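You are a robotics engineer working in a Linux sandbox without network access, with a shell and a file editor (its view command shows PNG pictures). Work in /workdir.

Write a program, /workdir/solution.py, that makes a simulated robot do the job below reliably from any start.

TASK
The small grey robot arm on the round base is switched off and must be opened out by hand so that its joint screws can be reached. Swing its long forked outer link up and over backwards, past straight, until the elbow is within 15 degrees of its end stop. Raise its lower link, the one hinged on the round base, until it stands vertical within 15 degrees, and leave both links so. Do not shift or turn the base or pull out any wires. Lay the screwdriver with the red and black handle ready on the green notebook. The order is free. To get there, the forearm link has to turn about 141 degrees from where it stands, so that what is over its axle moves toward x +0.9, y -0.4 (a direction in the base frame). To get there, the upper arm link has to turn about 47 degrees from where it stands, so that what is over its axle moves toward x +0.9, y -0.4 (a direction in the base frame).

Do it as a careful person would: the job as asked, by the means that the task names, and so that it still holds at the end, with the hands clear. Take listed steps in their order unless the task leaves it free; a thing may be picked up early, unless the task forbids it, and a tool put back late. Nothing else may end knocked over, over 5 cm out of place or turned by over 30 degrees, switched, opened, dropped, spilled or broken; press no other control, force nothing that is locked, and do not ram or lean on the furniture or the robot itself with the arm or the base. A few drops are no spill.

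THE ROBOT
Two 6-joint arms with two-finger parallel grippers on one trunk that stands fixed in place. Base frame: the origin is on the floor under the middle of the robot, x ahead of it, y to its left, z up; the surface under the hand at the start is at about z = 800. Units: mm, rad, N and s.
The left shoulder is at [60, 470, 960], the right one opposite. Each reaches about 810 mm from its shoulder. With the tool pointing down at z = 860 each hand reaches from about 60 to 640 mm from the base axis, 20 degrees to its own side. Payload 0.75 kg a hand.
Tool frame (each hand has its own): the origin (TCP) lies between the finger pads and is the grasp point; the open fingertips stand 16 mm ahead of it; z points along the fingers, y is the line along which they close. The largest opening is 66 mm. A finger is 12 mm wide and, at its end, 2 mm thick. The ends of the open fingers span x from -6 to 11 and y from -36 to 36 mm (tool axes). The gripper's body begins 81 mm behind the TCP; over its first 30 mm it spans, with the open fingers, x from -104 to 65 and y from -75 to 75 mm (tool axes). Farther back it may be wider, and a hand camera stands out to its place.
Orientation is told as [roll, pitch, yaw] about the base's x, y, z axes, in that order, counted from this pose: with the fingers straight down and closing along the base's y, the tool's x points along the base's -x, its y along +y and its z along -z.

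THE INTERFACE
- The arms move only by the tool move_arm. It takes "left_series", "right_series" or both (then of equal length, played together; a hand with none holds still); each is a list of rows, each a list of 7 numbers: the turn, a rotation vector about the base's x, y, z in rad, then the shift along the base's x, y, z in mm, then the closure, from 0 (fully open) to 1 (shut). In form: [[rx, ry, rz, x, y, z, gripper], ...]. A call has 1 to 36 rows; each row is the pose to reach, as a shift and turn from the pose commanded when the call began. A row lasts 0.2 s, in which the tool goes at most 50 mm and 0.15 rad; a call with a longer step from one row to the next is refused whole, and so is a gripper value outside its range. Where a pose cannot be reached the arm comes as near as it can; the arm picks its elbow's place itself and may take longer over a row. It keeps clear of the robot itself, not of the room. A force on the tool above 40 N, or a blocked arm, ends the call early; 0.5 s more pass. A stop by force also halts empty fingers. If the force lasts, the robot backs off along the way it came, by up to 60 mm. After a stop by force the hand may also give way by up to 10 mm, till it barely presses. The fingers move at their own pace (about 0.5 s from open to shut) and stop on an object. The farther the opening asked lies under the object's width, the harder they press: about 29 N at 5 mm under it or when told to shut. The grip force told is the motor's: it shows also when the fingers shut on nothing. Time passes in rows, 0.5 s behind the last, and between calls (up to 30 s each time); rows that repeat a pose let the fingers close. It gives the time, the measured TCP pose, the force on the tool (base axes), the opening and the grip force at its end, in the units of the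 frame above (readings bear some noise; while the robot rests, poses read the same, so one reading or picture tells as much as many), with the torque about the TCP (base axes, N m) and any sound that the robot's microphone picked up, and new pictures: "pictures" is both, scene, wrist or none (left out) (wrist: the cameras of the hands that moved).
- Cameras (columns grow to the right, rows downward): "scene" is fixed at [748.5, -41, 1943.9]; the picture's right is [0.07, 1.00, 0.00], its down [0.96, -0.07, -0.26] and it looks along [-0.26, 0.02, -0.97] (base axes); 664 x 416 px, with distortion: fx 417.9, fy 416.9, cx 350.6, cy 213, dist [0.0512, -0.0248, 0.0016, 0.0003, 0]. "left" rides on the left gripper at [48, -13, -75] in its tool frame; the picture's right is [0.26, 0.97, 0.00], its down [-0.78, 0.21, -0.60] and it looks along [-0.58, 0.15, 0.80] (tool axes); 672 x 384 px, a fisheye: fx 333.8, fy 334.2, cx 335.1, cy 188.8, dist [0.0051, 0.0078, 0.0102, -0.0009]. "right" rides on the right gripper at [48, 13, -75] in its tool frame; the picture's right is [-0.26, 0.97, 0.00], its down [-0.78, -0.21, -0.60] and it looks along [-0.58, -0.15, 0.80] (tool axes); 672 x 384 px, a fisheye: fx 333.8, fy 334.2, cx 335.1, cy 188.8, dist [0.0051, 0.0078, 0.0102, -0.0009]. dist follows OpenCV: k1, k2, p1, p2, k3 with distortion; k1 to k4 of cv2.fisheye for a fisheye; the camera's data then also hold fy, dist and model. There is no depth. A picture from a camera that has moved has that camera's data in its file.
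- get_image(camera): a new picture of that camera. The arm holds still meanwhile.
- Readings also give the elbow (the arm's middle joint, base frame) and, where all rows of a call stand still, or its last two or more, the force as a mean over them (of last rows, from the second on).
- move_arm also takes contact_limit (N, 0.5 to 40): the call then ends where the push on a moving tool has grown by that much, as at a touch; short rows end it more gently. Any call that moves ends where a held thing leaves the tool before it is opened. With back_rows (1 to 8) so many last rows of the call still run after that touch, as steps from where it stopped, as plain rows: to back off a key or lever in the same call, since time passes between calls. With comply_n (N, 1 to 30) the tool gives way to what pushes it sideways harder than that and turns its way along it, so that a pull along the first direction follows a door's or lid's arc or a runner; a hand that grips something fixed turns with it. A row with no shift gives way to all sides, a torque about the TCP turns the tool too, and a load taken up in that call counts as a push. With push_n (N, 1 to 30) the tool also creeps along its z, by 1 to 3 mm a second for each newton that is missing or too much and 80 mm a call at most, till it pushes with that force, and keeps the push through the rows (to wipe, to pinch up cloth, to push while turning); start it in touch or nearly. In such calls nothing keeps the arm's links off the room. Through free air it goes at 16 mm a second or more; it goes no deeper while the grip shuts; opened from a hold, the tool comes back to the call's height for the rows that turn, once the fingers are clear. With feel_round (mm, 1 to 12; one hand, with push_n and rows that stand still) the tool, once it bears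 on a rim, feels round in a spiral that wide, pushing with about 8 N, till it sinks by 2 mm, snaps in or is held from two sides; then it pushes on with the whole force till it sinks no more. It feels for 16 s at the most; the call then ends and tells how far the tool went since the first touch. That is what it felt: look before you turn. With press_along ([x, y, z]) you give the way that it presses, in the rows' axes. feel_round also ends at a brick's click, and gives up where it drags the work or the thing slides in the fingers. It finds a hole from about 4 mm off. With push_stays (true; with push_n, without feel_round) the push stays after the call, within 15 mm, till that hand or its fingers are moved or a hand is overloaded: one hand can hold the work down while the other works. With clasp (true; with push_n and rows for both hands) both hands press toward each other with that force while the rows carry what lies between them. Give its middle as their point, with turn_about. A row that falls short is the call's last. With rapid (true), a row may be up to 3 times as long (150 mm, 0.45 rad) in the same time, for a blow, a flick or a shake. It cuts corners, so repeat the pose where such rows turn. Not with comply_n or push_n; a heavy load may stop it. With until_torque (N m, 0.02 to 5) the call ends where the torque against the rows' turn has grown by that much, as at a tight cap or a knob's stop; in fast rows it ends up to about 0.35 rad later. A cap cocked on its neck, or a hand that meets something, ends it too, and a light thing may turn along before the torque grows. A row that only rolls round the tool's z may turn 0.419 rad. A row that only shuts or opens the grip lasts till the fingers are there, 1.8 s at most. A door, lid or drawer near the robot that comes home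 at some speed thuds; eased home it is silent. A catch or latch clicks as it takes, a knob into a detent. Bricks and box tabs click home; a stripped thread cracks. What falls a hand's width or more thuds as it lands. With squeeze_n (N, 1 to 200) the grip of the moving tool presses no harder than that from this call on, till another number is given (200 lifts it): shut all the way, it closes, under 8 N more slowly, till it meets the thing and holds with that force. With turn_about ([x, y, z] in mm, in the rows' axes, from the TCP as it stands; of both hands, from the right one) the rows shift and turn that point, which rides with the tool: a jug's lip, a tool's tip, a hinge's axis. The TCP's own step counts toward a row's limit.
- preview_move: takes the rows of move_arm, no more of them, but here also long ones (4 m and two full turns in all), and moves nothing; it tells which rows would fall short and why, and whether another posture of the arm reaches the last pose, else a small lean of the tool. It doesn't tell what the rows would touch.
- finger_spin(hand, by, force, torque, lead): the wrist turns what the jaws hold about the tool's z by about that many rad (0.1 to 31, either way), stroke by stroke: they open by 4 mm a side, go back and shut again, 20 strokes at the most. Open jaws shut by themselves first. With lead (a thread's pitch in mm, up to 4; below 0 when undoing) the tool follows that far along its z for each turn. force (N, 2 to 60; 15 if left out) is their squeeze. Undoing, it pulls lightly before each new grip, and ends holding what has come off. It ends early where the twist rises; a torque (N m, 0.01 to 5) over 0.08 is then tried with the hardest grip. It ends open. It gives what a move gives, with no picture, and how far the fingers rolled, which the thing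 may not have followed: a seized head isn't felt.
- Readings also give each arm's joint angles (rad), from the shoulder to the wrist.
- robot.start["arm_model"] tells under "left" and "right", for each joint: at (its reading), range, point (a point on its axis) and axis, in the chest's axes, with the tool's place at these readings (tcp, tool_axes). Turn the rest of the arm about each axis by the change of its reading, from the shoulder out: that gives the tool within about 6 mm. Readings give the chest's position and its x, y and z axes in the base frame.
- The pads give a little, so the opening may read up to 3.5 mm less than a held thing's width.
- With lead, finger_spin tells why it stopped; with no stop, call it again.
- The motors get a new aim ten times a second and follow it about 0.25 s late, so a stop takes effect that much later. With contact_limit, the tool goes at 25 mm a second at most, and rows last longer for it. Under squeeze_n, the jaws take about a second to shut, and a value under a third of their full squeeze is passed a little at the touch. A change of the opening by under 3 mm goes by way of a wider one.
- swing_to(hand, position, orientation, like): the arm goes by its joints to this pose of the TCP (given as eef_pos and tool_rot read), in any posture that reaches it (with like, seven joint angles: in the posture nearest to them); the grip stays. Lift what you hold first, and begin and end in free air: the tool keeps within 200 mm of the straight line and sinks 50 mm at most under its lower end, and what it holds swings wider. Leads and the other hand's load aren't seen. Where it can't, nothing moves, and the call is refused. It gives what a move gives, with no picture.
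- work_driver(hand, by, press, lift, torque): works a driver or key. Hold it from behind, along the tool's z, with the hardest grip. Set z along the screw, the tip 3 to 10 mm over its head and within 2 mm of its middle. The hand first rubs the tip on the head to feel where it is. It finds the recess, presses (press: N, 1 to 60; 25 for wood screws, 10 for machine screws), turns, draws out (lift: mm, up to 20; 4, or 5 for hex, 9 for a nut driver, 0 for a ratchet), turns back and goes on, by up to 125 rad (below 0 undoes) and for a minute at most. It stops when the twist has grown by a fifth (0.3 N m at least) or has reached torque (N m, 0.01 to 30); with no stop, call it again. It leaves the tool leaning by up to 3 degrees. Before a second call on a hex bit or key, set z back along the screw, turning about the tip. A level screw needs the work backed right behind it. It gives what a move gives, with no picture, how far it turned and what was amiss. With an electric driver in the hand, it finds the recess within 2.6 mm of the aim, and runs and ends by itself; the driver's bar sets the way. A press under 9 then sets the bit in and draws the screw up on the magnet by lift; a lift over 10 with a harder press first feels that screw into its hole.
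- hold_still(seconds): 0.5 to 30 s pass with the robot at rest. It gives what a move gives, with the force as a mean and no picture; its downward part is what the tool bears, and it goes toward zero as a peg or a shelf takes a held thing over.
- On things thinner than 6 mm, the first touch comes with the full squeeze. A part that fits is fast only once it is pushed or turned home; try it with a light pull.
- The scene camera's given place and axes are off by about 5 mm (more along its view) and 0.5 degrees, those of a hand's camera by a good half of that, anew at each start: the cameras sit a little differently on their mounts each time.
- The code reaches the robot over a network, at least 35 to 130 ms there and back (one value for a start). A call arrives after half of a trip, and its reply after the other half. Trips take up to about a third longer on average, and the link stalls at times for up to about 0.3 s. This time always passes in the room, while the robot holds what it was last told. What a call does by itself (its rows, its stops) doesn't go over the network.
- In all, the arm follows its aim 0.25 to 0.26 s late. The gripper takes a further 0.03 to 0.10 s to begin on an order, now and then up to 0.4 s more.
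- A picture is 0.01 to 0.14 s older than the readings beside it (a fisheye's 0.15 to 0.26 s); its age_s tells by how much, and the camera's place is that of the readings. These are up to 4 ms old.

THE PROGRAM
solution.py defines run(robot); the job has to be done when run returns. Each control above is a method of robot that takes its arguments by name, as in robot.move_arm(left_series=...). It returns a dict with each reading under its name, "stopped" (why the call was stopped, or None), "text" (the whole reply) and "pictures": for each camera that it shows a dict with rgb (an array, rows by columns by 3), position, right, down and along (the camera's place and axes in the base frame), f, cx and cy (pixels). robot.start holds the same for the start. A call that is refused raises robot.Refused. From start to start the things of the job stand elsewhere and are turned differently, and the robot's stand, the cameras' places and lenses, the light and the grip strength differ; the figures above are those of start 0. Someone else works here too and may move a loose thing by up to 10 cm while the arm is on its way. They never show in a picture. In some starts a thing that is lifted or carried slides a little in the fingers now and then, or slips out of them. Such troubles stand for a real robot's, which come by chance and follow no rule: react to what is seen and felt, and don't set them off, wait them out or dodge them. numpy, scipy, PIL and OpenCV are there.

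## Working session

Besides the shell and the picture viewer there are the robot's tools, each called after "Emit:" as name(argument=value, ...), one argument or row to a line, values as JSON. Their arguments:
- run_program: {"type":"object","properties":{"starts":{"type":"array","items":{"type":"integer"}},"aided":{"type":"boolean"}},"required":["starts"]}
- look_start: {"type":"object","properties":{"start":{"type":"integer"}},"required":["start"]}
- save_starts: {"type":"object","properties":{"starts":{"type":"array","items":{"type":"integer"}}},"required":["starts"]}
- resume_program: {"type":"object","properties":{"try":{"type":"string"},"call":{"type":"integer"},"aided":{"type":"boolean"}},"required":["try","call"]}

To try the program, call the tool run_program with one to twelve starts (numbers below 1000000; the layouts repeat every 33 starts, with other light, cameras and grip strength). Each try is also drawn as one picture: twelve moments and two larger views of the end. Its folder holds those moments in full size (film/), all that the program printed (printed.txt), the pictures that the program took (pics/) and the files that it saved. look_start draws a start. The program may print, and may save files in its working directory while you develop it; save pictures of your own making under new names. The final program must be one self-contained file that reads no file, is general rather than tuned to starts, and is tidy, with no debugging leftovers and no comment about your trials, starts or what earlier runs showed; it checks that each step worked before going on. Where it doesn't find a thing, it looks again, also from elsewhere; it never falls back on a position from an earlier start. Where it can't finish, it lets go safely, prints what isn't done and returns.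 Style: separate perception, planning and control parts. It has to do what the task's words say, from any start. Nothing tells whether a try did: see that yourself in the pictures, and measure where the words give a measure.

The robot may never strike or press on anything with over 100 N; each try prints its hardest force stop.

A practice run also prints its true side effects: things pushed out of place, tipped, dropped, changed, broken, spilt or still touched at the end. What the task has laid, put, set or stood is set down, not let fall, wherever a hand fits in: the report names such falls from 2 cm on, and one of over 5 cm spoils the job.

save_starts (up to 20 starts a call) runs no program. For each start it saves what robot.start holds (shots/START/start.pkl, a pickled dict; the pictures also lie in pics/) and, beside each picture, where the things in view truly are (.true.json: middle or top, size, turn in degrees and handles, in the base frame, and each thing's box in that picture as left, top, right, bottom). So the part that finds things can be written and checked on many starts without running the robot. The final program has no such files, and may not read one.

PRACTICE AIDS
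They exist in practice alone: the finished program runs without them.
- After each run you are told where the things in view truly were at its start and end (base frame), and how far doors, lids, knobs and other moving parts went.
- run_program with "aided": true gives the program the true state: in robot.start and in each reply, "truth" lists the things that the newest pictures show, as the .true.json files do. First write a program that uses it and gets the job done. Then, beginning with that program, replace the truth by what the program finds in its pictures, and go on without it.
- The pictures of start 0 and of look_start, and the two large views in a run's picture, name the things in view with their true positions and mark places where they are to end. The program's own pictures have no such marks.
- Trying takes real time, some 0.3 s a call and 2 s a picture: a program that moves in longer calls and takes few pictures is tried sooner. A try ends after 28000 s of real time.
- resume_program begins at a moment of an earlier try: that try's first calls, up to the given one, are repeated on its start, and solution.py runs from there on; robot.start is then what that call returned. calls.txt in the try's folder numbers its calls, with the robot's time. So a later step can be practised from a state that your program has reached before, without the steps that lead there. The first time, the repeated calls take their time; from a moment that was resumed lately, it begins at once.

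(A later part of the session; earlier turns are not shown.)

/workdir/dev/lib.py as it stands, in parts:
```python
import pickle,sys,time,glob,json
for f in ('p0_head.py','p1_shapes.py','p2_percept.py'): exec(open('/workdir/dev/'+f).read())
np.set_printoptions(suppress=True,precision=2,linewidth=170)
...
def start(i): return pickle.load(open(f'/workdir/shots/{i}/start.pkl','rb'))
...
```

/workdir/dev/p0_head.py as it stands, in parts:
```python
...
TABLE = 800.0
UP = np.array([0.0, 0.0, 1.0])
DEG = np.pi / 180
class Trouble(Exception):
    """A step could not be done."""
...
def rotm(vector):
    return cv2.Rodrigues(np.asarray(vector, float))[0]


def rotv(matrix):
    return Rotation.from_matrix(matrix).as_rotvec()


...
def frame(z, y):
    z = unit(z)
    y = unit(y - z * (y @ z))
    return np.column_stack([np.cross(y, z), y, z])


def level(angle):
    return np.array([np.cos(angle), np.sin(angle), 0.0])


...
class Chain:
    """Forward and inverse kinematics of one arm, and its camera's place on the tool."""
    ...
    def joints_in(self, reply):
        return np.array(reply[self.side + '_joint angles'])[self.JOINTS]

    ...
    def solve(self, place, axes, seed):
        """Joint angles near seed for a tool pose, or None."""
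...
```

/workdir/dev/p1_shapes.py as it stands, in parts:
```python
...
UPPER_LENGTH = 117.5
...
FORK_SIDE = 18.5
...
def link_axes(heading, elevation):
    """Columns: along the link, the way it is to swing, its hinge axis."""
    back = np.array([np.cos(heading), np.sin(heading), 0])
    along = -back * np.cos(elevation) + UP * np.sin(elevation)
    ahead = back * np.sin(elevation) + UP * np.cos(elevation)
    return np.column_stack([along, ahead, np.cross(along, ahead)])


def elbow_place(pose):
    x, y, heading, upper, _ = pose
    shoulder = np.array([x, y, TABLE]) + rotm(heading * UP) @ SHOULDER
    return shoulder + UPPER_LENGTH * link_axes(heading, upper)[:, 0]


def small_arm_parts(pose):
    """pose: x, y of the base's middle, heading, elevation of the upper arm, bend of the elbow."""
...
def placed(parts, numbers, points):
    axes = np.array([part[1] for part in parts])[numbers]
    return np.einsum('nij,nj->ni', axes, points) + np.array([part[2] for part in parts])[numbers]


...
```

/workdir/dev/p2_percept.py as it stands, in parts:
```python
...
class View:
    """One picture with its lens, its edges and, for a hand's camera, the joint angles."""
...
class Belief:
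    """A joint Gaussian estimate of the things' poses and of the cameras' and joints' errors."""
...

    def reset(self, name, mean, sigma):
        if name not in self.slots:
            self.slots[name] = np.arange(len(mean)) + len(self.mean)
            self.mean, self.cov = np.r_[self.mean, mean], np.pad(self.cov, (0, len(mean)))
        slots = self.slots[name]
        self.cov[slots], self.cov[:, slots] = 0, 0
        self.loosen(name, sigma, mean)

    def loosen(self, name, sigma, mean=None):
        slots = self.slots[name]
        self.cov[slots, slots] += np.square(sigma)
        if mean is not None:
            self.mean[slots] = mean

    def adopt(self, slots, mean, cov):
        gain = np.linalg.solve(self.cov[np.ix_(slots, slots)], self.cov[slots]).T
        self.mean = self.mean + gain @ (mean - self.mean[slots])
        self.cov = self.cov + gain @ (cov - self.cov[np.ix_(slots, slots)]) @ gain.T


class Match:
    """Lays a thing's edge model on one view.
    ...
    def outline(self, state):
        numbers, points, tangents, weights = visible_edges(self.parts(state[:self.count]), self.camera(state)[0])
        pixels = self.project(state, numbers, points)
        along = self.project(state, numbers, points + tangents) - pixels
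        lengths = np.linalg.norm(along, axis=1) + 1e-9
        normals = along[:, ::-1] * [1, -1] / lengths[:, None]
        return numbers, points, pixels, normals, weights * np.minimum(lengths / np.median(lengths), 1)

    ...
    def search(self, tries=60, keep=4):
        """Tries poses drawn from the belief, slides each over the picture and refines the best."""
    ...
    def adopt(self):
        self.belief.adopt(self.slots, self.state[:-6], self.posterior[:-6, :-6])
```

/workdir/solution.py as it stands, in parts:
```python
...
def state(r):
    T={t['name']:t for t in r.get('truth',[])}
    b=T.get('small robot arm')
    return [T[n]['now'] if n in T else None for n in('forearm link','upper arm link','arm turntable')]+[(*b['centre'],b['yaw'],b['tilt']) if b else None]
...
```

View /workdir/pics/v.png

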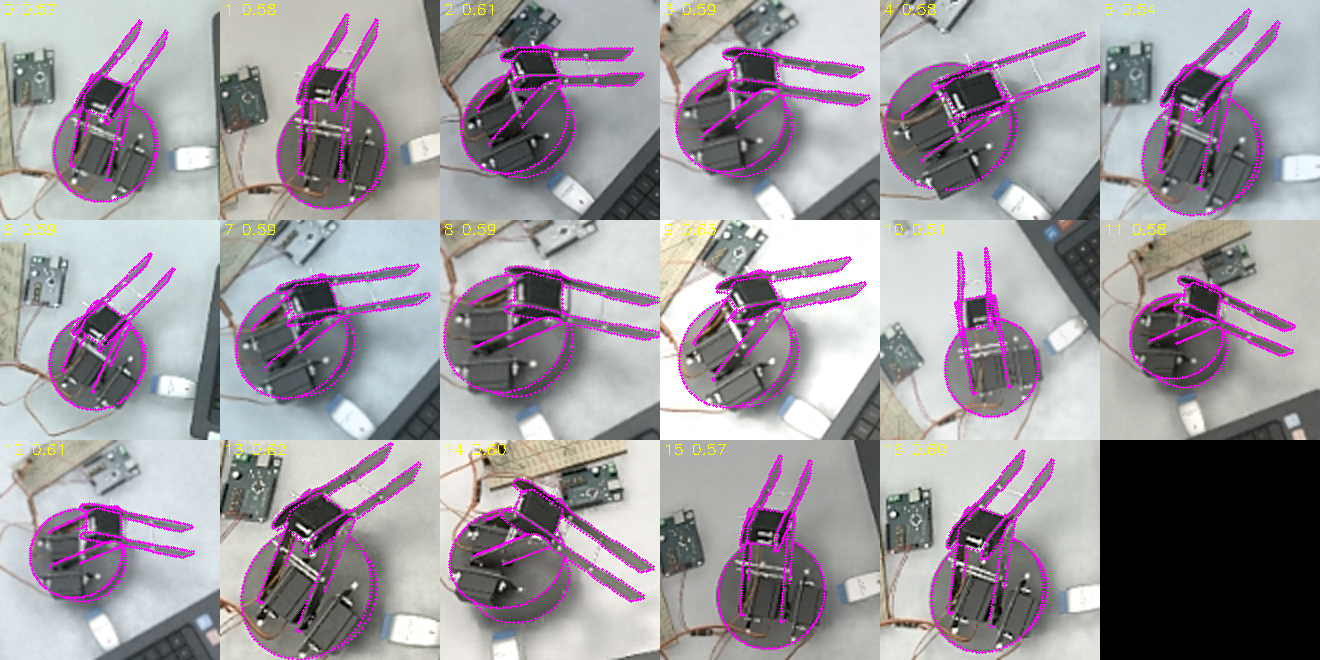

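```bash
cd /workdir/dev; cat > p3_plan.py <<'E'
# -------------------------------------------------------------- planning

WRIST_BEHIND = 200.0
WRIST_REACH = 582.0
END_STOP = 45.2 * DEG
VERTICAL = 89 * DEG
HAND_POINTS = np.array([(2, 36, 16), (2, -36, 16), (0, 75, -81), (0, -75, -81), (0, 75, -111), (0, -75, -111),
                        (65, 0, -75), (65, 0, -125), (-104, 0, -81), (-104, 0, -125),
                        (40, 0, -200), (-40, 0, -200), (0, 40, -200), (0, -40, -200)], float)


def posture(chain, place, axes, seed=None):
    """Joint angles for a tool pose, well clear of the limits and of a stretched wrist; else None."""
    wrist = place - WRIST_BEHIND * axes[:, 2] - chain.points[1]
    if np.linalg.norm(wrist) > WRIST_REACH + 5:
        return None
    seeds = [[np.arctan2(wrist[1], wrist[0]), 0.6, 1.1, twist, 1.2, roll] for twist in (0, 1.5) for roll in (0, -2, 2)]
    for seed in seeds if seed is None else [seed]:
        joints = chain.solve(place, axes, seed)
        if joints is not None and joints[4] > 0.2 and (np.abs(joints - chain.limits.T) > 0.12).all():
            return joints
    return None


def parking(chain):
    return np.array([0.0, -0.3, 1.45, 0.0, 1.9, 0.0])


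def clearance(chain, joints, arm):
    """The hand's distance from the things on the table and from the room in which the small arm swings."""
    tcp, tool = chain.pose(joints)
    points = tcp + HAND_POINTS @ tool.T
    back, aside, height = ((points - [*arm[:2], TABLE]) @ rotm(arm[2] * UP)).T
    swing = np.maximum.reduce([-45 - aside, -200 - back, height - 330])
    base = np.maximum(np.hypot(back, aside) - 130, height - 100)
    return min(swing.min(), base.min(), height.min() - 35)


def route(chain, start, goal, arm):
    """Waypoints in joint space that keep the hand clear on its way."""
    def drawn_in(joints):
        tcp, tool = chain.pose(joints)
        tcp = tcp - 100 * level(joints[0]) + UP * max(0, min(120, TABLE + 300 - tcp[2]))
        return posture(chain, tcp, tool, joints)

    needed = min(25, clearance(chain, start, arm) - 5, clearance(chain, goal, arm) - 5)
    first, last, home = drawn_in(start), drawn_in(goal), parking(chain)
    for vias in ([], [first], [last], [first, last], [first, home], [home, last], [home], [first, home, last]):
        if all(via is not None for via in vias):
            stops = [start, *vias, goal]
            if all(clearance(chain, joints, arm) >= needed
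                   for a, b in zip(stops, stops[1:]) for joints in np.linspace(a, b, 20)):
                return stops[1:]
    raise Trouble('no free way for the %s hand' % chain.side)


def viewing_pose(chain, target, azimuth, dip, distance):
    """The tool pose at which the hand's camera looks at target."""
    along = level(azimuth) * np.cos(dip) - UP * np.sin(dip)
    right = level(azimuth + np.pi / 2)
    axes = np.column_stack([right, np.cross(along, right), along]) @ chain.camera_axes.T
    return target - distance * along - axes @ chain.camera_place, axes


def small_arm_views(chain, arm):
    """Postures from which the small arm is seen whole, the best first."""
    middle = placed(small_arm_parts(arm), [0, 1, 2], [(0, 0, 0), (UPPER_LENGTH, 0, 0), (110, 0, 0)]).mean(0)
    views = [posture(chain, *viewing_pose(chain, middle, arm[2] + azimuth * DEG, dip * DEG, distance))
             for azimuth, dip, distance in ((40, 38, 330), (72, 25, 320), (58, 15, 360), (50, 30, 400))]
    return [joints for joints in views if joints is not None and clearance(chain, joints, arm) > 20]


class Stroke:
    """One push on the edge of the fork's near plate, with the tool lying along the hinge axis.

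    While the fork hangs low, a pad of the open hand lifts it. From there on the back of the shut
    fingers pushes: their slope keeps the turntable from turning. At the elbow's stop the same
    push raises the upper arm, and the fingers slide inward, which presses the base to the table.
    """

    DEPTH = 22.0
    STAND_OFF = 110.0

    def __init__(self, chain, arm):
        self.chain, self.arm = chain, arm
        upper, bend = arm[3:]
        self.shut = upper + bend > 20 * DEG
        if not self.shut:
            self.angles = [(upper, b) for b in np.arange(bend - 11 * DEG, 44 * DEG - upper, 4 * DEG)]
        else:
            last = max(VERTICAL, upper)
            self.angles = [(upper, b) for b in np.arange(bend - 10 * DEG, END_STOP, 3.5 * DEG)]
            self.angles += [(a, END_STOP) for a in np.linspace(upper, last, 1 + round((last - upper) / (2 * DEG)))]

    def tool_pose(self, angles, gap=0.0, back=0.0):
        arm = np.r_[self.arm[:3], angles]
        elevation = sum(angles)
        along, ahead, hinge = link_axes(arm[2], elevation).T
        if self.shut:
            radius = np.interp(angles[0], [40 * DEG, VERTICAL], [112, 68])
            aim = hinge + ahead * np.interp(elevation, [30 * DEG, 85 * DEG], [0.18, 0])
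            touch = np.array([2.5, 7.5, 16 - self.DEPTH])
        else:
            radius = 103
            aim = hinge + along * np.interp(elevation, [-53 * DEG, -17 * DEG, 10 * DEG], [0.46, 0.18, 0])
            touch = np.array([2.5, -33, 16 - self.DEPTH])
        half_width = np.interp(radius, [72, 80], [8.6, 12.1])
        edge = elbow_place(arm) + radius * along - (half_width + gap) * ahead - FORK_SIDE * hinge
        for slant in np.arange(0, 1.2, 0.01):
            axes = frame(aim + slant * level(arm[2]), ahead)
            place = edge - axes @ touch
            if np.linalg.norm(place - WRIST_BEHIND * axes[:, 2] - self.chain.points[1]) < WRIST_REACH:
                break
        return place - back * axes[:, 2], axes

    def postures(self):
        """Joint angles for the way in, the push and the way out."""
        first, last = self.angles[0], self.angles[-1]
        way_in = [self.tool_pose(first, 0, back) for back in (self.STAND_OFF, 75, 50, 35, 22, 10, 0)]
        push = [self.tool_pose(angles) for angles in self.angles]
        way_out = [self.tool_pose(last, gap, back) for gap, back in
                   ((5, 0), (11, 0), (11, 15), (11, 35), (11, 70), (11, self.STAND_OFF))]
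        joints, legs = None, []
        for poses in (way_in, push, way_out):
            legs.append([])
            for pose in poses:
                joints = posture(self.chain, *pose, joints)
                if joints is None:
                    raise Trouble('the small arm is out of reach')
                legs[-1].append(joints)
        return legs


E
cat > p4_control.py <<'E'
# --------------------------------------------------------------- control

class Blocked(Trouble):
    """A move was stopped by a force."""


class Hand:
    """Moves one arm in joint space, and makes up for its joints' offsets, sag and friction."""

    FRICTION_LAG = np.array([0.004, 0.021, 0.007, 0.004, 0.005, 0.004])

    def __init__(self, robot, belief, side):
        self.robot, self.belief, self.side = robot, belief, side
        self.chain = Chain(robot.start, side)
        self.reply = robot.start
        self.command = self.readings
        self.sag = np.zeros(6)
        self.closure = 0.0

    @property
    def readings(self):
        return self.chain.joints_in(self.reply)

    @property
    def joints(self):
        return self.readings + self.belief[self.side][6:]

    @property
    def gap(self):
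        return self.reply[self.side + '_finger_gap']

    def pose(self):
        return self.chain.pose(self.joints)

    def _send(self, goal, row_length=30.0, **options):
        count = 1 + int(np.abs(goal - self.command).max() / 0.14)
        while True:
            path = np.linspace(self.command, goal, count + 1)
            poses = [self.chain.pose(joints) for joints in path]
            if all(np.linalg.norm(b[0] - a[0]) < row_length and np.linalg.norm(rotv(b[1] @ a[1].T)) < 0.12
                   for a, b in zip(poses, poses[1:])):
                break
            count += 1 + count // 8
        for first in range(0, count, 36):
            origin, *rest = poses[first:first + 37]
            rows = [[*rotv(axes @ origin[1].T).tolist(), *(place - origin[0]).tolist(), self.closure]
                    for place, axes in rest]
            self.reply = self.robot.move_arm(**{self.side + '_series': rows}, **options)
            self.command = path[first + len(rest)]
            if self.reply['stopped']:
                self.command, self.sag = self.readings, np.zeros(6)
                raise Blocked(self.reply['stopped'])

    def step(self, joints, row_length=30.0):
        before = self.readings
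        goal = joints - self.belief[self.side][6:]
        lead = self.FRICTION_LAG * np.clip((goal - before) / 0.004, -1, 1)
        self._send(np.clip(goal - self.sag + lead, *(self.chain.limits + [0.01, -0.01]).T), row_length)
        error, travel = self.readings - self.command, self.readings - before
        moved = np.abs(travel) > 0.004
        self.sag = np.where(moved, self.sag + 0.7 * (error + self.FRICTION_LAG * np.sign(travel) - self.sag),
                            np.clip(self.sag, error - self.FRICTION_LAG, error + self.FRICTION_LAG))
        self.sag -= 0.003 * np.sign(goal - before) * (~moved & (np.abs(goal - before) > 0.005))

    def settle(self, joints, tolerance=3.0, tries=3, row_length=30.0):
        for _ in range(tries):
            self.step(joints, row_length)
            if np.linalg.norm(self.pose()[0] - self.chain.pose(joints)[0]) < tolerance:
                break

    def travel(self, goal):
        for joints in route(self.chain, self.joints, goal, self.belief['arm']):
            self.settle(joints, 8, 2)

    def grip(self, closure):
        if closure != self.closure:
            self.closure = closure
            self._send(self.command)

    def look(self):
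        self.reply = self.robot.hold_still(seconds=0.5)
        return View(self.robot.get_image(camera=self.side)['pictures'][self.side], self.chain, self.readings)


E
cat > p5_job.py <<'E'
# ------------------------------------------------------------------- job

FOUND = 0.40


def best_match(belief, view, name, guesses, tries=40):
    """The best of the matches that start from each (mean, sigma) in guesses; it stops at a clear one."""
    best = None
    for mean, sigma in guesses:
        trial = belief.copy()
        trial.loosen(name, sigma, mean)
        match = Match(trial, view, name).search(tries, 1 + tries // 12)
        if best is None or match.support > best.support:
            best = match
        if best.support > FOUND + 0.08:
            break
    note('match', name, view.source, best)
    if best.support < FOUND:
        return False
    best.adopt()
    belief.take(best.belief)
    return True


class Job:
    def __init__(self, robot):
        self.robot, self.belief = robot, Belief()
        self.hands = {side: Hand(robot, self.belief, side) for side in ('right', 'left')}

    def scene(self):
        return View(self.robot.get_image(camera='scene')['pictures']['scene'])

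    def find_small_arm(self):
        hand = self.hands['right']
        told = [np.arctan2(-0.4, 0.9), (90 - 47) * DEG, END_STOP - 141 * DEG]
        guesses = [([x, y, *told], [35, 35, 6 * DEG, 4 * DEG, 4 * DEG]) for x in (760, 620) for y in range(-560, 1, 140)]
        self.belief.reset('arm', guesses[0][0], [1, 1, DEG, DEG, DEG])
        if not (best_match(self.belief, self.scene(), 'arm', guesses, 10)
                or best_match(self.belief, hand.look(), 'arm', guesses, 20)):
            raise Trouble('the small arm was not found')

    def measure_small_arm(self, angles=None, sigma=2 * DEG):
        hand = self.hands['right']
        arm = self.belief['arm']
        guesses = [(np.r_[arm[:3], a], [2, 2, 0.4 * sigma, sigma, sigma]) for a in angles or [arm[3:]]]
        if best_match(self.belief, hand.look(), 'arm', guesses):
            return
        guesses = [(mean, [15, 15, 6 * DEG, 6 * DEG, 6 * DEG]) for mean, _ in guesses]
        for joints in small_arm_views(hand.chain, guesses[0][0]):
            hand.travel(joints)
            if best_match(self.belief, hand.look(), 'arm', guesses, 80):
                return
        raise Trouble('the small arm was lost from sight')

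    def open_small_arm(self):
        hand = self.hands['right']
        self.find_small_arm()
        for joints in small_arm_views(hand.chain, self.belief['arm'])[:2]:
            hand.travel(joints)
            self.measure_small_arm()
        for _ in range(5):
            upper, bend = self.belief['arm'][3:]
            if upper > VERTICAL - 7 * DEG and bend > END_STOP - 6 * DEG:
                return
            hand.travel(Stroke(hand.chain, self.belief['arm']).postures()[0][0])
            self.measure_small_arm()
            stroke = Stroke(hand.chain, self.belief['arm'])
            way_in, push, way_out = stroke.postures()
            hand.grip(float(stroke.shut))
            for joints in way_in:
                hand.settle(joints, 3, 2)
            for i, joints in enumerate(push):
                hand.step(joints, 10)
                if i % 4 == 0 or i == len(push) - 1: note('push', np.degrees(stroke.angles[i]) + [0, 134.8], hand)
            for joints in way_out:
                hand.step(joints)
            hand.grip(0.0)
            self.measure_small_arm(stroke.angles[::-3], 4 * DEG)


E
python3 - <<'E'
s=open('p2_percept.py').read()
s=s.replace('''    def reset(self, name, mean, sigma):''','''    def copy(self):
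        other = Belief()
        other.take(self)
        return other

    def take(self, other):
        self.mean, self.cov, self.slots = other.mean.copy(), other.cov.copy(), dict(other.slots)

    def reset(self, name, mean, sigma):''')
open('p2_percept.py','w').write(s)
E
cat > dbg.py <<'E'
import pickle
np.set_printoptions(suppress=True,precision=1,linewidth=170)
OUT=open('out.txt','w');TRUTH={};VIEWS=[]
class Spy:
    def __init__(s,r): s.r=r;s.start=r.start;s.Refused=r.Refused;s.n=0;TRUTH.update({t['name']:t for t in r.start.get('truth',[])})
    def __getattr__(s,k):
        def f(**kw):
            s.n+=1;r=getattr(s.r,k)(**kw)
            TRUTH.update({t['name']:dict(t,n=s.n) for t in r.get('truth',[])});TRUTH['n']=s.n
            if 'short by' in r['text'] or r.get('stopped'): print(s.n,'!!',r.get('stopped'),[l[:200] for l in r['text'].split('\n') if 'short by' in l][:1],file=OUT)
            return r
        return f
def tr(name,*keys):
    t=TRUTH.get(name)
    if not t or t.get('n',0)!=TRUTH.get('n',0): return '-'
    return ' '.join(str(t.get(k)).replace('.0,',',').replace('.0]',']') for k in keys)
def armtruth(): return ' '.join([tr('upper arm link','now'),tr('forearm link','now'),tr('arm turntable','now'),tr('small robot arm','centre','yaw','tilt')])
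def note(kind,*a):
    if kind=='match':
        name,src,m=a;p=m.state[:m.count].copy()
        if name=='arm': p=np.r_[p[:2],np.degrees(p[2:])+[0,0,134.8]];t=armtruth()
        else: p[2]=np.degrees(p[2]);t=tr('cross screwdriver' if name=='driver' else 'notebook','centre','yaw','tilt')
        print(TRUTH.get('n'),name,src,'%.2f'%m.support,p,'dq',np.degrees(m.state[m.count+6:-6]),'|',t,file=OUT)
        uv=m.outline(m.state)[2];im=m.view.rgb.copy()
        for u in uv[::2]: cv2.circle(im,tuple(int(x) for x in np.round(np.clip(u,-999,999))),0,(255,0,255),-1)
        cv2.imwrite('m%03d_%s_%s.png'%(TRUTH.get('n',0),name,src),im[...,::-1])
    elif kind=='push': print(TRUTH.get('n'),' push',a[0],armtruth(),file=OUT)
    else: print(TRUTH.get('n'),kind,*a,file=OUT)
    OUT.flush()
E
cat > ex8.py <<'E'
def run(robot):
    job=Job(Spy(robot));job.open_small_arm()
    h=job.hands['right'];h.travel(parking(h.chain));log=[]
    sd=TRUTH['cross screwdriver'];c=np.array(sd['centre']);yaw=sd['yaw']*DEG
    for az,dip,dist in((yaw,55,220),(yaw+1.57,50,200),(yaw+3.14,55,220),(yaw-1.57,50,200),(0,70,200),(0.7,35,200)):
        q=posture(h.chain,*viewing_pose(h.chain,c,az,dip*DEG,dist))
        if q is None or clearance(h.chain,q,job.belief['arm'])<10: continue
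        h.travel(q);h.reply=job.robot.hold_still(seconds=.5);log.append((job.robot.get_image(camera='right')['pictures']['right'],h.readings))
    pickle.dump((robot.start,job.belief.mean,job.belief.cov,job.belief.slots,log,dict(TRUTH)),open('log.pkl','wb'))
E
cat > t8.py <<'E'
from lib import *
exec(open('p3_plan.py').read())
s=start(0);ch=Chain(s,'right')
for y in(-230,-280,-380):
    arm=np.array([762,y,-25.5*DEG,42.8*DEG,-95.8*DEG]);q=ch.joints_in(s)
    def go(g):
        global q
        r=route(ch,q,g,arm);print('  to',g,len(r),round(clearance(ch,g,arm)));q=g
    V=small_arm_views(ch,arm);print(y,len(V))
    for g in V[:2]: go(g)
    for k in range(2):
        st=Stroke(ch,arm);a,b,c=st.postures();go(a[0]);print('  push',b[0],b[-1],len(b),np.abs(np.diff(a+b+c,axis=0)).max(0),np.min(a+b+c,0)[[2,4]]);arm[3:]=st.angles[-1];q=c[-1]
    print(len(small_arm_views(ch,arm)));go(parking(ch))
print(ch.pose(parking(ch)))
E
python3 t8.py; cat p0_head.py p1_shapes.py p2_percept.py p3_plan.py p4_control.py p5_job.py dbg.py ex8.py > ../solution.py
```

```text
-230 3
  to [ 0.1   0.31  1.58  0.4   0.91 -1.16] 1 91
  to [ 0.18  0.04  2.12  0.62  0.41 -1.14] 1 78
  to [ 0.01  0.77  1.36  1.35  1.17 -1.54] 1 2
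  push [ 0.19  0.96  1.13  1.41  1.02 -1.46] [0.2  0.67 1.37 1.9  1.   0.14] 27 [0.08 0.05 0.1  0.05 0.07 0.1 ] [1.13 1.  ]Traceback (most recent call last):
  File "/workdir/dev/t8.py", line 12, in <module>
    st=Stroke(ch,arm);a,b,c=st.postures();go(a[0]);print('  push',b[0],b[-1],len(b),np.abs(np.diff(a+b+c,axis=0)).max(0),np.min(a+b+c,0)[[2,4]]);arm[3:]=st.angles[-1];q=c[-1]
                            ~~~~~~~~~~~^^
  File "<string>", line 129, in postures
lib.Trouble: the small arm is out of reach
```

```bash
cd /workdir/dev; cat > t9.py <<'E'
from lib import *
exec(open('p3_plan.py').read())
s=start(0);ch=Chain(s,'right')
for y in(-230,-280,-380):
    arm=np.array([762,y,-25.5*DEG,42.8*DEG,-95.8*DEG])
    st=Stroke(ch,arm);p,R=st.tool_pose(st.angles[0],0,110)
    if y==-230: print(((p+HAND_POINTS@R.T-[*arm[:2],800])@rotm(arm[2]*UP)).round(0).tolist())
    arm[3:]=st.angles[-1];st=Stroke(ch,arm);q=np.array([.2,.7,1.3,1.9,1,0])
    for a,g,b in [(st.angles[0],0,110)]+[(a,0,0) for a in st.angles[::5]]+[(st.angles[-1],g,b) for g,b in((0,0),(11,0),(11,50),(11,110))]:
        p,R=st.tool_pose(a,g,b);q=ch.solve(p,R,q);print(y,np.degrees(a),b,q,R[:,2]@rotm(arm[2]*UP))
E
python3 t9.py
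```

```text
[[-147.0, -103.0, 111.0], [-82.0, -103.0, 79.0], [-164.0, -190.0, 166.0], [-29.0, -190.0, 100.0], [-158.0, -217.0, 177.0], [-23.0, -217.0, 111.0], [-123.0, -212.0, 78.0], [-114.0, -257.0, 96.0], [-55.0, -147.0, 218.0], [-47.0, -187.0, 234.0], [-90.0, -315.0, 145.0], [-59.0, -281.0, 210.0], [-110.0, -298.0, 195.0], [-39.0, -298.0, 160.0]]
-230 [ 42.8 -12.8] 110 [ 0.09  0.58  1.94  2.18  1.36 -0.54] [0.09 0.98 0.15]
-230 [ 42.8 -12.8] 0 [ 0.28  0.69  1.61  2.29  1.12 -0.44] [0.09 0.98 0.15]
-230 [42.8  4.7] 0 [0.26 0.63 1.55 2.17 1.01 0.01] [0.09 0.99 0.08]
-230 [42.8 22.2] 0 [0.22 0.64 1.41 1.98 0.96 0.52] [0.06 1.   0.03]
-230 [42.8 39.7] 0 [0.17 0.71 1.2  1.81 0.99 1.03] [0.01 1.   0.  ]
-230 [48.83 45.2 ] 0 [0.14 0.81 0.99 1.72 1.01 1.37] [-0.  1. -0.]
-230 [58.87 45.2 ] 0 [0.11 0.92 0.77 1.65 0.99 1.68] [0.03 1.   0.  ]
-230 [68.91 45.2 ] 0 [0.12 0.92 0.76 1.68 0.8  1.84] [0.21 0.98 0.  ]
-230 [78.96 45.2 ] 0 [0.15 0.94 0.76 1.77 0.57 1.98] [0.4  0.92 0.  ]
-230 [89.  45.2] 0 [0.23 0.96 0.76 2.4  0.19 1.66] [0.69 0.72 0.  ]
-230 [89.  45.2] 0 [0.23 0.96 0.76 2.4  0.19 1.66] [0.69 0.72 0.  ]
-230 [89.  45.2] 0 [0.19 0.94 0.76 1.96 0.33 2.03] [0.58 0.81 0.  ]
-230 [89.  45.2] 50 [0.16 0.72 1.17 2.31 0.47 1.65] [0.58 0.81 0.  ]
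-230 [89.  45.2] 110 [0.12 0.54 1.51 2.43 0.6  1.49] [0.58 0.81 0.  ]
-280 [ 42.8 -12.8] 110 [-0.04  0.58  1.95  2.07  1.42 -0.5 ] [0.09 0.98 0.15]
-280 [ 42.8 -12.8] 0 [ 0.18  0.67  1.67  2.21  1.2  -0.41] [0.09 0.98 0.15]
-280 [42.8  4.7] 0 [0.15 0.6  1.6  2.09 1.09 0.03] [0.09 0.99 0.08]
-280 [42.8 22.2] 0 [0.12 0.61 1.46 1.93 1.05 0.53] [0.06 1.   0.03]
-280 [42.8 39.7] 0 [0.07 0.69 1.24 1.77 1.08 1.03] [0.01 1.   0.  ]
-280 [48.83 45.2 ] 0 [0.05 0.79 1.03 1.7  1.1  1.36] [-0.  1. -0.]
-280 [58.87 45.2 ] 0 [0.02 0.92 0.77 1.63 1.1  1.68] [0.01 1.   0.  ]
-280 [68.91 45.2 ] 0 [0.03 0.92 0.77 1.67 0.91 1.84] [0.19 0.98 0.  ]
-280 [78.96 45.2 ] 0 [0.05 0.93 0.76 1.72 0.71 2.  ] [0.36 0.93 0.  ]
-280 [89.  45.2] 0 [0.09 0.96 0.76 1.87 0.46 2.1 ] [0.56 0.83 0.  ]
-280 [89.  45.2] 0 [0.09 0.96 0.76 1.87 0.46 2.1 ] [0.56 0.83 0.  ]
-280 [89.  45.2] 0 [0.08 0.94 0.76 1.8  0.53 2.15] [0.51 0.86 0.  ]
-280 [89.  45.2] 50 [0.03 0.74 1.14 2.03 0.63 1.87] [0.51 0.86 0.  ]
-280 [89.  45.2] 110 [-0.03  0.57  1.45  2.12  0.76  1.72] [0.51 0.86 0.  ]
-380 [ 42.8 -12.8] 110 [-0.29  0.61  1.88  1.86  1.55 -0.41] [0.09 0.98 0.15]
-380 [ 42.8 -12.8] 0 [-0.05  0.65  1.7   2.03  1.35 -0.34] [0.09 0.98 0.15]
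-380 [42.8  4.7] 0 [-0.07  0.59  1.63  1.93  1.26  0.11] [0.09 0.99 0.08]
-380 [42.8 22.2] 0 [-0.09  0.61  1.46  1.8   1.23  0.59] [0.06 1.   0.03]
-380 [42.8 39.7] 0 [-0.12  0.7   1.22  1.69  1.26  1.07] [0.01 1.   0.  ]
-380 [48.83 45.2 ] 0 [-0.14  0.81  0.99  1.64  1.27  1.4 ] [-0.  1. -0.]
-380 [58.87 45.2 ] 0 [-0.15  0.92  0.78  1.61  1.23  1.69] [0.05 1.   0.  ]
-380 [68.91 45.2 ] 0 [-0.14  0.92  0.76  1.64  1.05  1.87] [0.21 0.98 0.  ]
-380 [78.96 45.2 ] 0 [-0.12  0.93  0.76  1.68  0.85  2.03] [0.39 0.92 0.  ]
-380 [89.  45.2] 0 [-0.08  0.95  0.77  1.78  0.63  2.18] [0.56 0.83 0.  ]
-380 [89.  45.2] 0 [-0.08  0.95  0.77  1.78  0.63  2.18] [0.56 0.83 0.  ]
-380 [89.  45.2] 0 [-0.09  0.94  0.76  1.74  0.69  2.21] [0.51 0.86 0.  ]
-380 [89.  45.2] 50 [-0.15  0.76  1.11  1.88  0.78  1.99] [0.51 0.86 0.  ]
-380 [89.  45.2] 110 [-0.23  0.61  1.38  1.94  0.9   1.87] [0.51 0.86 0.  ]
```

```bash
cd /workdir/dev; python3 - <<'E'
s=open('p3_plan.py').read()
s=s.replace("""    base = np.maximum(np.hypot(back, aside) - 130, height - 100)
    return min(swing.min(), base.min(), height.min() - 35)""","""    wiring = np.maximum(-65 - back, height - 65)
    return min(swing.min(), wiring.min(), height.min() - 35)""")
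s=s.replace("WRIST_REACH = 582.0","WRIST_REACH = 586.0").replace("VERTICAL = 89 * DEG","VERTICAL = 88 * DEG").replace("[112, 68]","[112, 58]")
s=s.replace("joints[4] > 0.2","joints[4] > 0.15")
open('p3_plan.py','w').write(s)
E
python3 t8.py; cat p0_head.py p1_shapes.py p2_percept.py p3_plan.py p4_control.py p5_job.py dbg.py ex8.py > ../solution.py
```

```text
-230 3
  to [ 0.1   0.31  1.58  0.4   0.91 -1.16] 1 84
  to [ 0.18  0.04  2.12  0.62  0.41 -1.14] 1 78
  to [ 0.01  0.77  1.36  1.35  1.17 -1.54] 1 18
  push [ 0.19  0.96  1.13  1.41  1.02 -1.46] [0.2  0.67 1.37 1.9  1.   0.14] 27 [0.08 0.05 0.1  0.05 0.07 0.1 ] [1.13 1.  ]
  to [ 0.09  0.58  1.94  2.18  1.36 -0.54] 1 34
  push [ 0.28  0.7   1.61  2.29  1.12 -0.44] [0.16 0.99 0.71 1.84 0.47 2.09] 41 [0.07 0.11 0.21 0.1  0.08 0.13] [0.71 0.47]
3
  to [ 0.   -0.3   1.45  0.    1.9   0.  ] 1 297
-280 3
  to [-0.01  0.3   1.59  0.44  0.95 -1.29] 1 84
  to [ 0.03  0.03  2.14  0.74  0.49 -1.38] 1 78
  to [-0.09  0.77  1.34  1.31  1.25 -1.55] 1 18
  push [ 0.1   0.93  1.18  1.39  1.09 -1.51] [0.1  0.64 1.41 1.85 1.09 0.15] 27 [0.08 0.04 0.08 0.04 0.07 0.1 ] [1.18 1.09]
  to [-0.04  0.58  1.95  2.07  1.42 -0.5 ] 1 34
  push [ 0.18  0.67  1.67  2.21  1.2  -0.41] [0.06 0.99 0.71 1.75 0.63 2.15] 41 [0.08 0.1  0.2  0.07 0.08 0.11] [0.71 0.63]
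3
  to [ 0.   -0.3   1.45  0.    1.9   0.  ] 1 252
-380 3
  to [-0.24  0.34  1.53  0.49  1.07 -1.51] 2 84
  to [-0.28  0.06  2.1   0.83  0.68 -1.69] 1 78
  to [-0.28  0.83  1.22  1.21  1.42 -1.55] 1 18
  push [-0.09  0.93  1.18  1.31  1.25 -1.55] [-0.1   0.64  1.41  1.74  1.27  0.19] 27 [0.09 0.02 0.04 0.05 0.07 0.1 ] [1.18 1.25]
  to [-0.29  0.61  1.87  1.86  1.55 -0.41] 1 34
  push [-0.05  0.65  1.7   2.03  1.35 -0.34] [-0.11  0.99  0.71  1.71  0.77  2.19] 41 [0.08 0.09 0.18 0.06 0.07 0.1 ] [0.71 0.77]
2
  to [ 0.   -0.3   1.45  0.    1.9   0.  ] 2 185
(array([ 320.34, -469.94, 1187.8 ]), array([[-1.  ,  0.  ,  0.09],
       [ 0.  ,  1.  , -0.  ],
       [-0.09,  0.  , -1.  ]]))
```

Emit:
run_program(
  starts=[7,25,23,18],
  aided=true,
)

```text
start 7: the program ran to its end; ended at 147 s after 133 calls; force stops 0; side effects: none; picture: runs/010_start7/film.png
truly, at the start (base frame, mm): forearm link middle [696.0, -201.0, 938.0], turned to 39.0 degrees (shut 0.0, open 180.0); upper arm link middle [742.0, -226.0, 903.0], turned to 42.8 degrees (shut 15.0, open 165.0); cross screwdriver middle [348.0, -114.0, 815.0], turned 122.0 degrees; notebook middle [370.0, 219.0, 806.0], turned 128.0 degrees; usb stick middle [552.0, 444.0, 804.0], turned -110.0 degrees; square usb plug middle [515.0, -232.0, 806.0], turned -90.0 degrees
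truly, at the end (base frame, mm): forearm link middle [783.0, -244.0, 990.0], turned to 180.0 degrees (shut 0.0, open 180.0); upper arm link middle [780.0, -245.0, 920.0], turned to 86.9 degrees (shut 15.0, open 165.0); cross screwdriver middle [348.0, -114.0, 815.0], turned 122.0 degrees; notebook middle [370.0, 219.0, 806.0], turned 128.0 degrees; square usb plug middle [515.0, -232.0, 806.0], turned -90.0 degrees; usb cable middle [544.0, 78.0, 803.0]; hex key middle [530.0, -445.0, 802.0], turned -80.0 degrees; board socket middle [631.0, -324.0, 809.0], slid to -0.0 (shut 0.0, open 0.0); reset button middle [638.0, -312.0, 807.0], slid to -0.0 (shut 0.0, open 1.0); touchpad menu button middle [616.0, 67.0, 830.0], slid to -0.0 (shut 0.0, open 1.0); controller board middle [667.0, -333.0, 807.0], turned -87.0 degrees; usb stick middle [552.0, 444.0, 804.0], turned -110.0 degrees; right arrow key middle [704.0, -60.0, 829.0], slid to -0.0 (shut 0.0, open 2.0); touchpad click button middle [616.0, 115.0, 830.0], slid to -0.0 (shut 0.0, open 1.0); down arrow key middle [704.0, -40.0, 829.0], slid to -0.0 (shut 0.0, open 2.0)
truly, parts that move: forearm link turns from 0 (shut) to 180 (open) degrees: 39 at the start, 39 to 180 on the way, 180 at the end; upper arm link turns from 15 (shut) to 165 (open) degrees: 42.8 at the start, 42.8 to 86.9 on the way, 86.9 at the end; board socket slides from 0 (shut) to 0 (open) mm: -0 at the start, -0 to -0 on the way, -0 at the end; arm turntable turns from 0 (shut) to 180 (open) degrees: 150 at the start, 148.6 to 150.2 on the way, 149.9 at the end; reset button slides from 0 (shut) to 1 (open) mm: -0 at the start, -0 to -0 on the way, -0 at the end; right arrow key slides from 0 (shut) to 2 (open) mm: -0 at the start, -0 to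 -0 on the way, -0 at the end; end key slides from 0 (shut) to 2 (open) mm: -0 at the start, -0 to -0 on the way, -0 at the end; down arrow key slides from 0 (shut) to 2 (open) mm: -0 at the start, -0 to -0 on the way, -0 at the end

start 25: the program ran to its end; ended at 144 s after 135 calls; force stops 0; side effects: none; picture: runs/010_start25/film.png
truly, at the start (base frame, mm): forearm link middle [696.0, -351.0, 938.0], turned to 39.0 degrees (shut 0.0, open 180.0); upper arm link middle [742.0, -376.0, 903.0], turned to 42.8 degrees (shut 15.0, open 165.0); cross screwdriver middle [319.0, -154.0, 815.0], turned 42.0 degrees; notebook middle [420.0, 61.0, 806.0], turned 2.0 degrees; square usb plug middle [515.0, -382.0, 806.0], turned -90.0 degrees
truly, at the end (base frame, mm): forearm link middle [786.0, -394.0, 990.0], turned to 180.0 degrees (shut 0.0, open 180.0); upper arm link middle [778.0, -393.0, 920.0], turned to 90.4 degrees (shut 15.0, open 165.0); cross screwdriver middle [319.0, -154.0, 815.0], turned 42.0 degrees; notebook middle [420.0, 61.0, 806.0], turned 2.0 degrees; square usb plug middle [515.0, -382.0, 806.0], turned -90.0 degrees; usb cable middle [544.0, -72.0, 803.0]; touchpad menu button middle [616.0, -83.0, 830.0], slid to -0.0 (shut 0.0, open 1.0); touchpad click button middle [616.0, -35.0, 830.0], slid to -0.0 (shut 0.0, open 1.0); touchpad middle [653.0, -59.0, 829.0], slid to -0.0 (shut 0.0, open 0.0)
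truly, parts that move: forearm link turns from 0 (shut) to 180 (open) degrees: 39 at the start, 39 to 180 on the way, 180 at the end; upper arm link turns from 15 (shut) to 165 (open) degrees: 42.8 at the start, 42.8 to 90.4 on the way, 90.4 at the end; arm turntable turns from 0 (shut) to 180 (open) degrees: 150 at the start, 149.4 to 150.4 on the way, 150.4 at the end; board socket slides from 0 (shut) to 0 (open) mm: -0 at the start, -0 to -0 on the way, -0 at the end; reset button slides from 0 (shut) to 1 (open) mm: -0 at the start, -0 to -0 on the way, -0 at the end; right arrow key slides from 0 (shut) to 2 (open) mm: -0 at the start, -0 to -0 on the way, -0 at the end; end key slides from 0 (shut) to 2 (open) mm: -0 at the start, -0 to -0 on the way, -0 at the end; down arrow key slides from 0 (shut) to 2 (open) mm: -0 at the start, -0 to -0 on the way, -0 at the end

start 23: the program ran to its end; ended at 158 s after 140 calls; force stops 0; side effects: none; picture: runs/010_start23/film.png
truly, at the start (base frame, mm): forearm link middle [696.0, -251.0, 938.0], turned to 39.0 degrees (shut 0.0, open 180.0); upper arm link middle [742.0, -276.0, 903.0], turned to 42.8 degrees (shut 15.0, open 165.0); cross screwdriver middle [387.0, -170.0, 815.0], turned -135.0 degrees; notebook middle [383.0, 67.0, 806.0], turned -1.0 degrees; square usb plug middle [515.0, -282.0, 806.0], turned -90.0 degrees; usb stick middle [552.0, 394.0, 804.0], turned -110.0 degrees
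truly, at the end (base frame, mm): forearm link middle [788.0, -295.0, 990.0], turned to 180.0 degrees (shut 0.0, open 180.0); upper arm link middle [780.0, -294.0, 920.0], turned to 91.1 degrees (shut 15.0, open 165.0); cross screwdriver middle [387.0, -170.0, 815.0], turned -135.0 degrees; notebook middle [383.0, 67.0, 806.0], turned -1.0 degrees; square usb plug middle [515.0, -282.0, 806.0], turned -90.0 degrees; hex key middle [530.0, -495.0, 802.0], turned -80.0 degrees; board socket middle [631.0, -374.0, 809.0], slid to -0.0 (shut 0.0, open 0.0); reset button middle [638.0, -362.0, 807.0], slid to -0.0 (shut 0.0, open 1.0); usb cable middle [544.0, 28.0, 803.0]; controller board middle [667.0, -383.0, 807.0], turned -87.0 degrees; touchpad menu button middle [616.0, 17.0, 830.0], slid to -0.0 (shut 0.0, open 1.0); right arrow key middle [704.0, -110.0, 829.0], slid to -0.0 (shut 0.0, open 2.0); green link wire middle [682.0, -433.0, 816.0]; down arrow key middle [704.0, -90.0, 829.0], slid to -0.0 (shut 0.0, open 2.0); left arrow key middle [704.0, -71.0, 829.0], slid to -0.0 (shut 0.0, open 2.0); end key middle [724.0, -110.0, 829.0], slid to -0.0 (shut 0.0, open 2.0)
truly, parts that move: forearm link turns from 0 (shut) to 180 (open) degrees: 39 at the start, 39 to 180 on the way, 180 at the end; upper arm link turns from 15 (shut) to 165 (open) degrees: 42.8 at the start, 42.8 to 91.1 on the way, 91.1 at the end; board socket slides from 0 (shut) to 0 (open) mm: -0 at the start, -0 to -0 on the way, -0 at the end; arm turntable turns from 0 (shut) to 180 (open) degrees: 150 at the start, 149.7 to 151 on the way, 151 at the end; reset button slides from 0 (shut) to 1 (open) mm: -0 at the start, -0 to -0 on the way, -0 at the end; right arrow key slides from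 0 (shut) to 2 (open) mm: -0 at the start, -0 to -0 on the way, -0 at the end; end key slides from 0 (shut) to 2 (open) mm: -0 at the start, -0 to -0 on the way, -0 at the end; down arrow key slides from 0 (shut) to 2 (open) mm: -0 at the start, -0 to -0 on the way, -0 at the end

start 18: the program ran to its end; ended at 163 s after 141 calls; force stops 0; side effects: none; picture: runs/010_start18/film.png
truly, at the start (base frame, mm): forearm link middle [696.0, -251.0, 938.0], turned to 39.0 degrees (shut 0.0, open 180.0); upper arm link middle [742.0, -276.0, 903.0], turned to 42.8 degrees (shut 15.0, open 165.0); cross screwdriver middle [310.0, -188.0, 815.0], turned -173.0 degrees; notebook middle [321.0, 181.0, 806.0], turned 159.0 degrees; square usb plug middle [515.0, -282.0, 806.0], turned -90.0 degrees; usb stick middle [552.0, 394.0, 804.0], turned -110.0 degrees
truly, at the end (base frame, mm): forearm link middle [783.0, -293.0, 990.0], turned to 180.0 degrees (shut 0.0, open 180.0); upper arm link middle [778.0, -293.0, 920.0], turned to 88.9 degrees (shut 15.0, open 165.0); cross screwdriver middle [310.0, -188.0, 815.0], turned -173.0 degrees; notebook middle [321.0, 181.0, 806.0], turned 159.0 degrees; square usb plug middle [515.0, -282.0, 806.0], turned -90.0 degrees; hex key middle [530.0, -495.0, 802.0], turned -80.0 degrees; usb cable middle [544.0, 28.0, 803.0]; board socket middle [630.0, -374.0, 809.0], slid to -0.0 (shut 0.0, open 0.0); usb stick middle [552.0, 394.0, 804.0], turned -110.0 degrees
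truly, parts that move: forearm link turns from 0 (shut) to 180 (open) degrees: 39 at the start, 39 to 180 on the way, 180 at the end; upper arm link turns from 15 (shut) to 165 (open) degrees: 42.8 at the start, 42.8 to 88.9 on the way, 88.9 at the end; arm turntable turns from 0 (shut) to 180 (open) degrees: 150 at the start, 147.5 to 150.3 on the way, 149.5 at the end; board socket slides from 0 (shut) to 0 (open) mm: -0 at the start, -0 to -0 on the way, -0 at the end; reset button slides from 0 (shut) to 1 (open) mm: -0 at the start, -0 to -0 on the way, -0 at the end; right arrow key slides from 0 (shut) to 2 (open) mm: -0 at the start, -0 to -0 on the way, -0 at the end; end key slides from 0 (shut) to 2 (open) mm: -0 at the start, -0 to -0 on the way, -0 at the end; down arrow key slides from 0 (shut) to 2 (open) mm: -0 at the start, -0 to -0 on the way, -0 at the end
```

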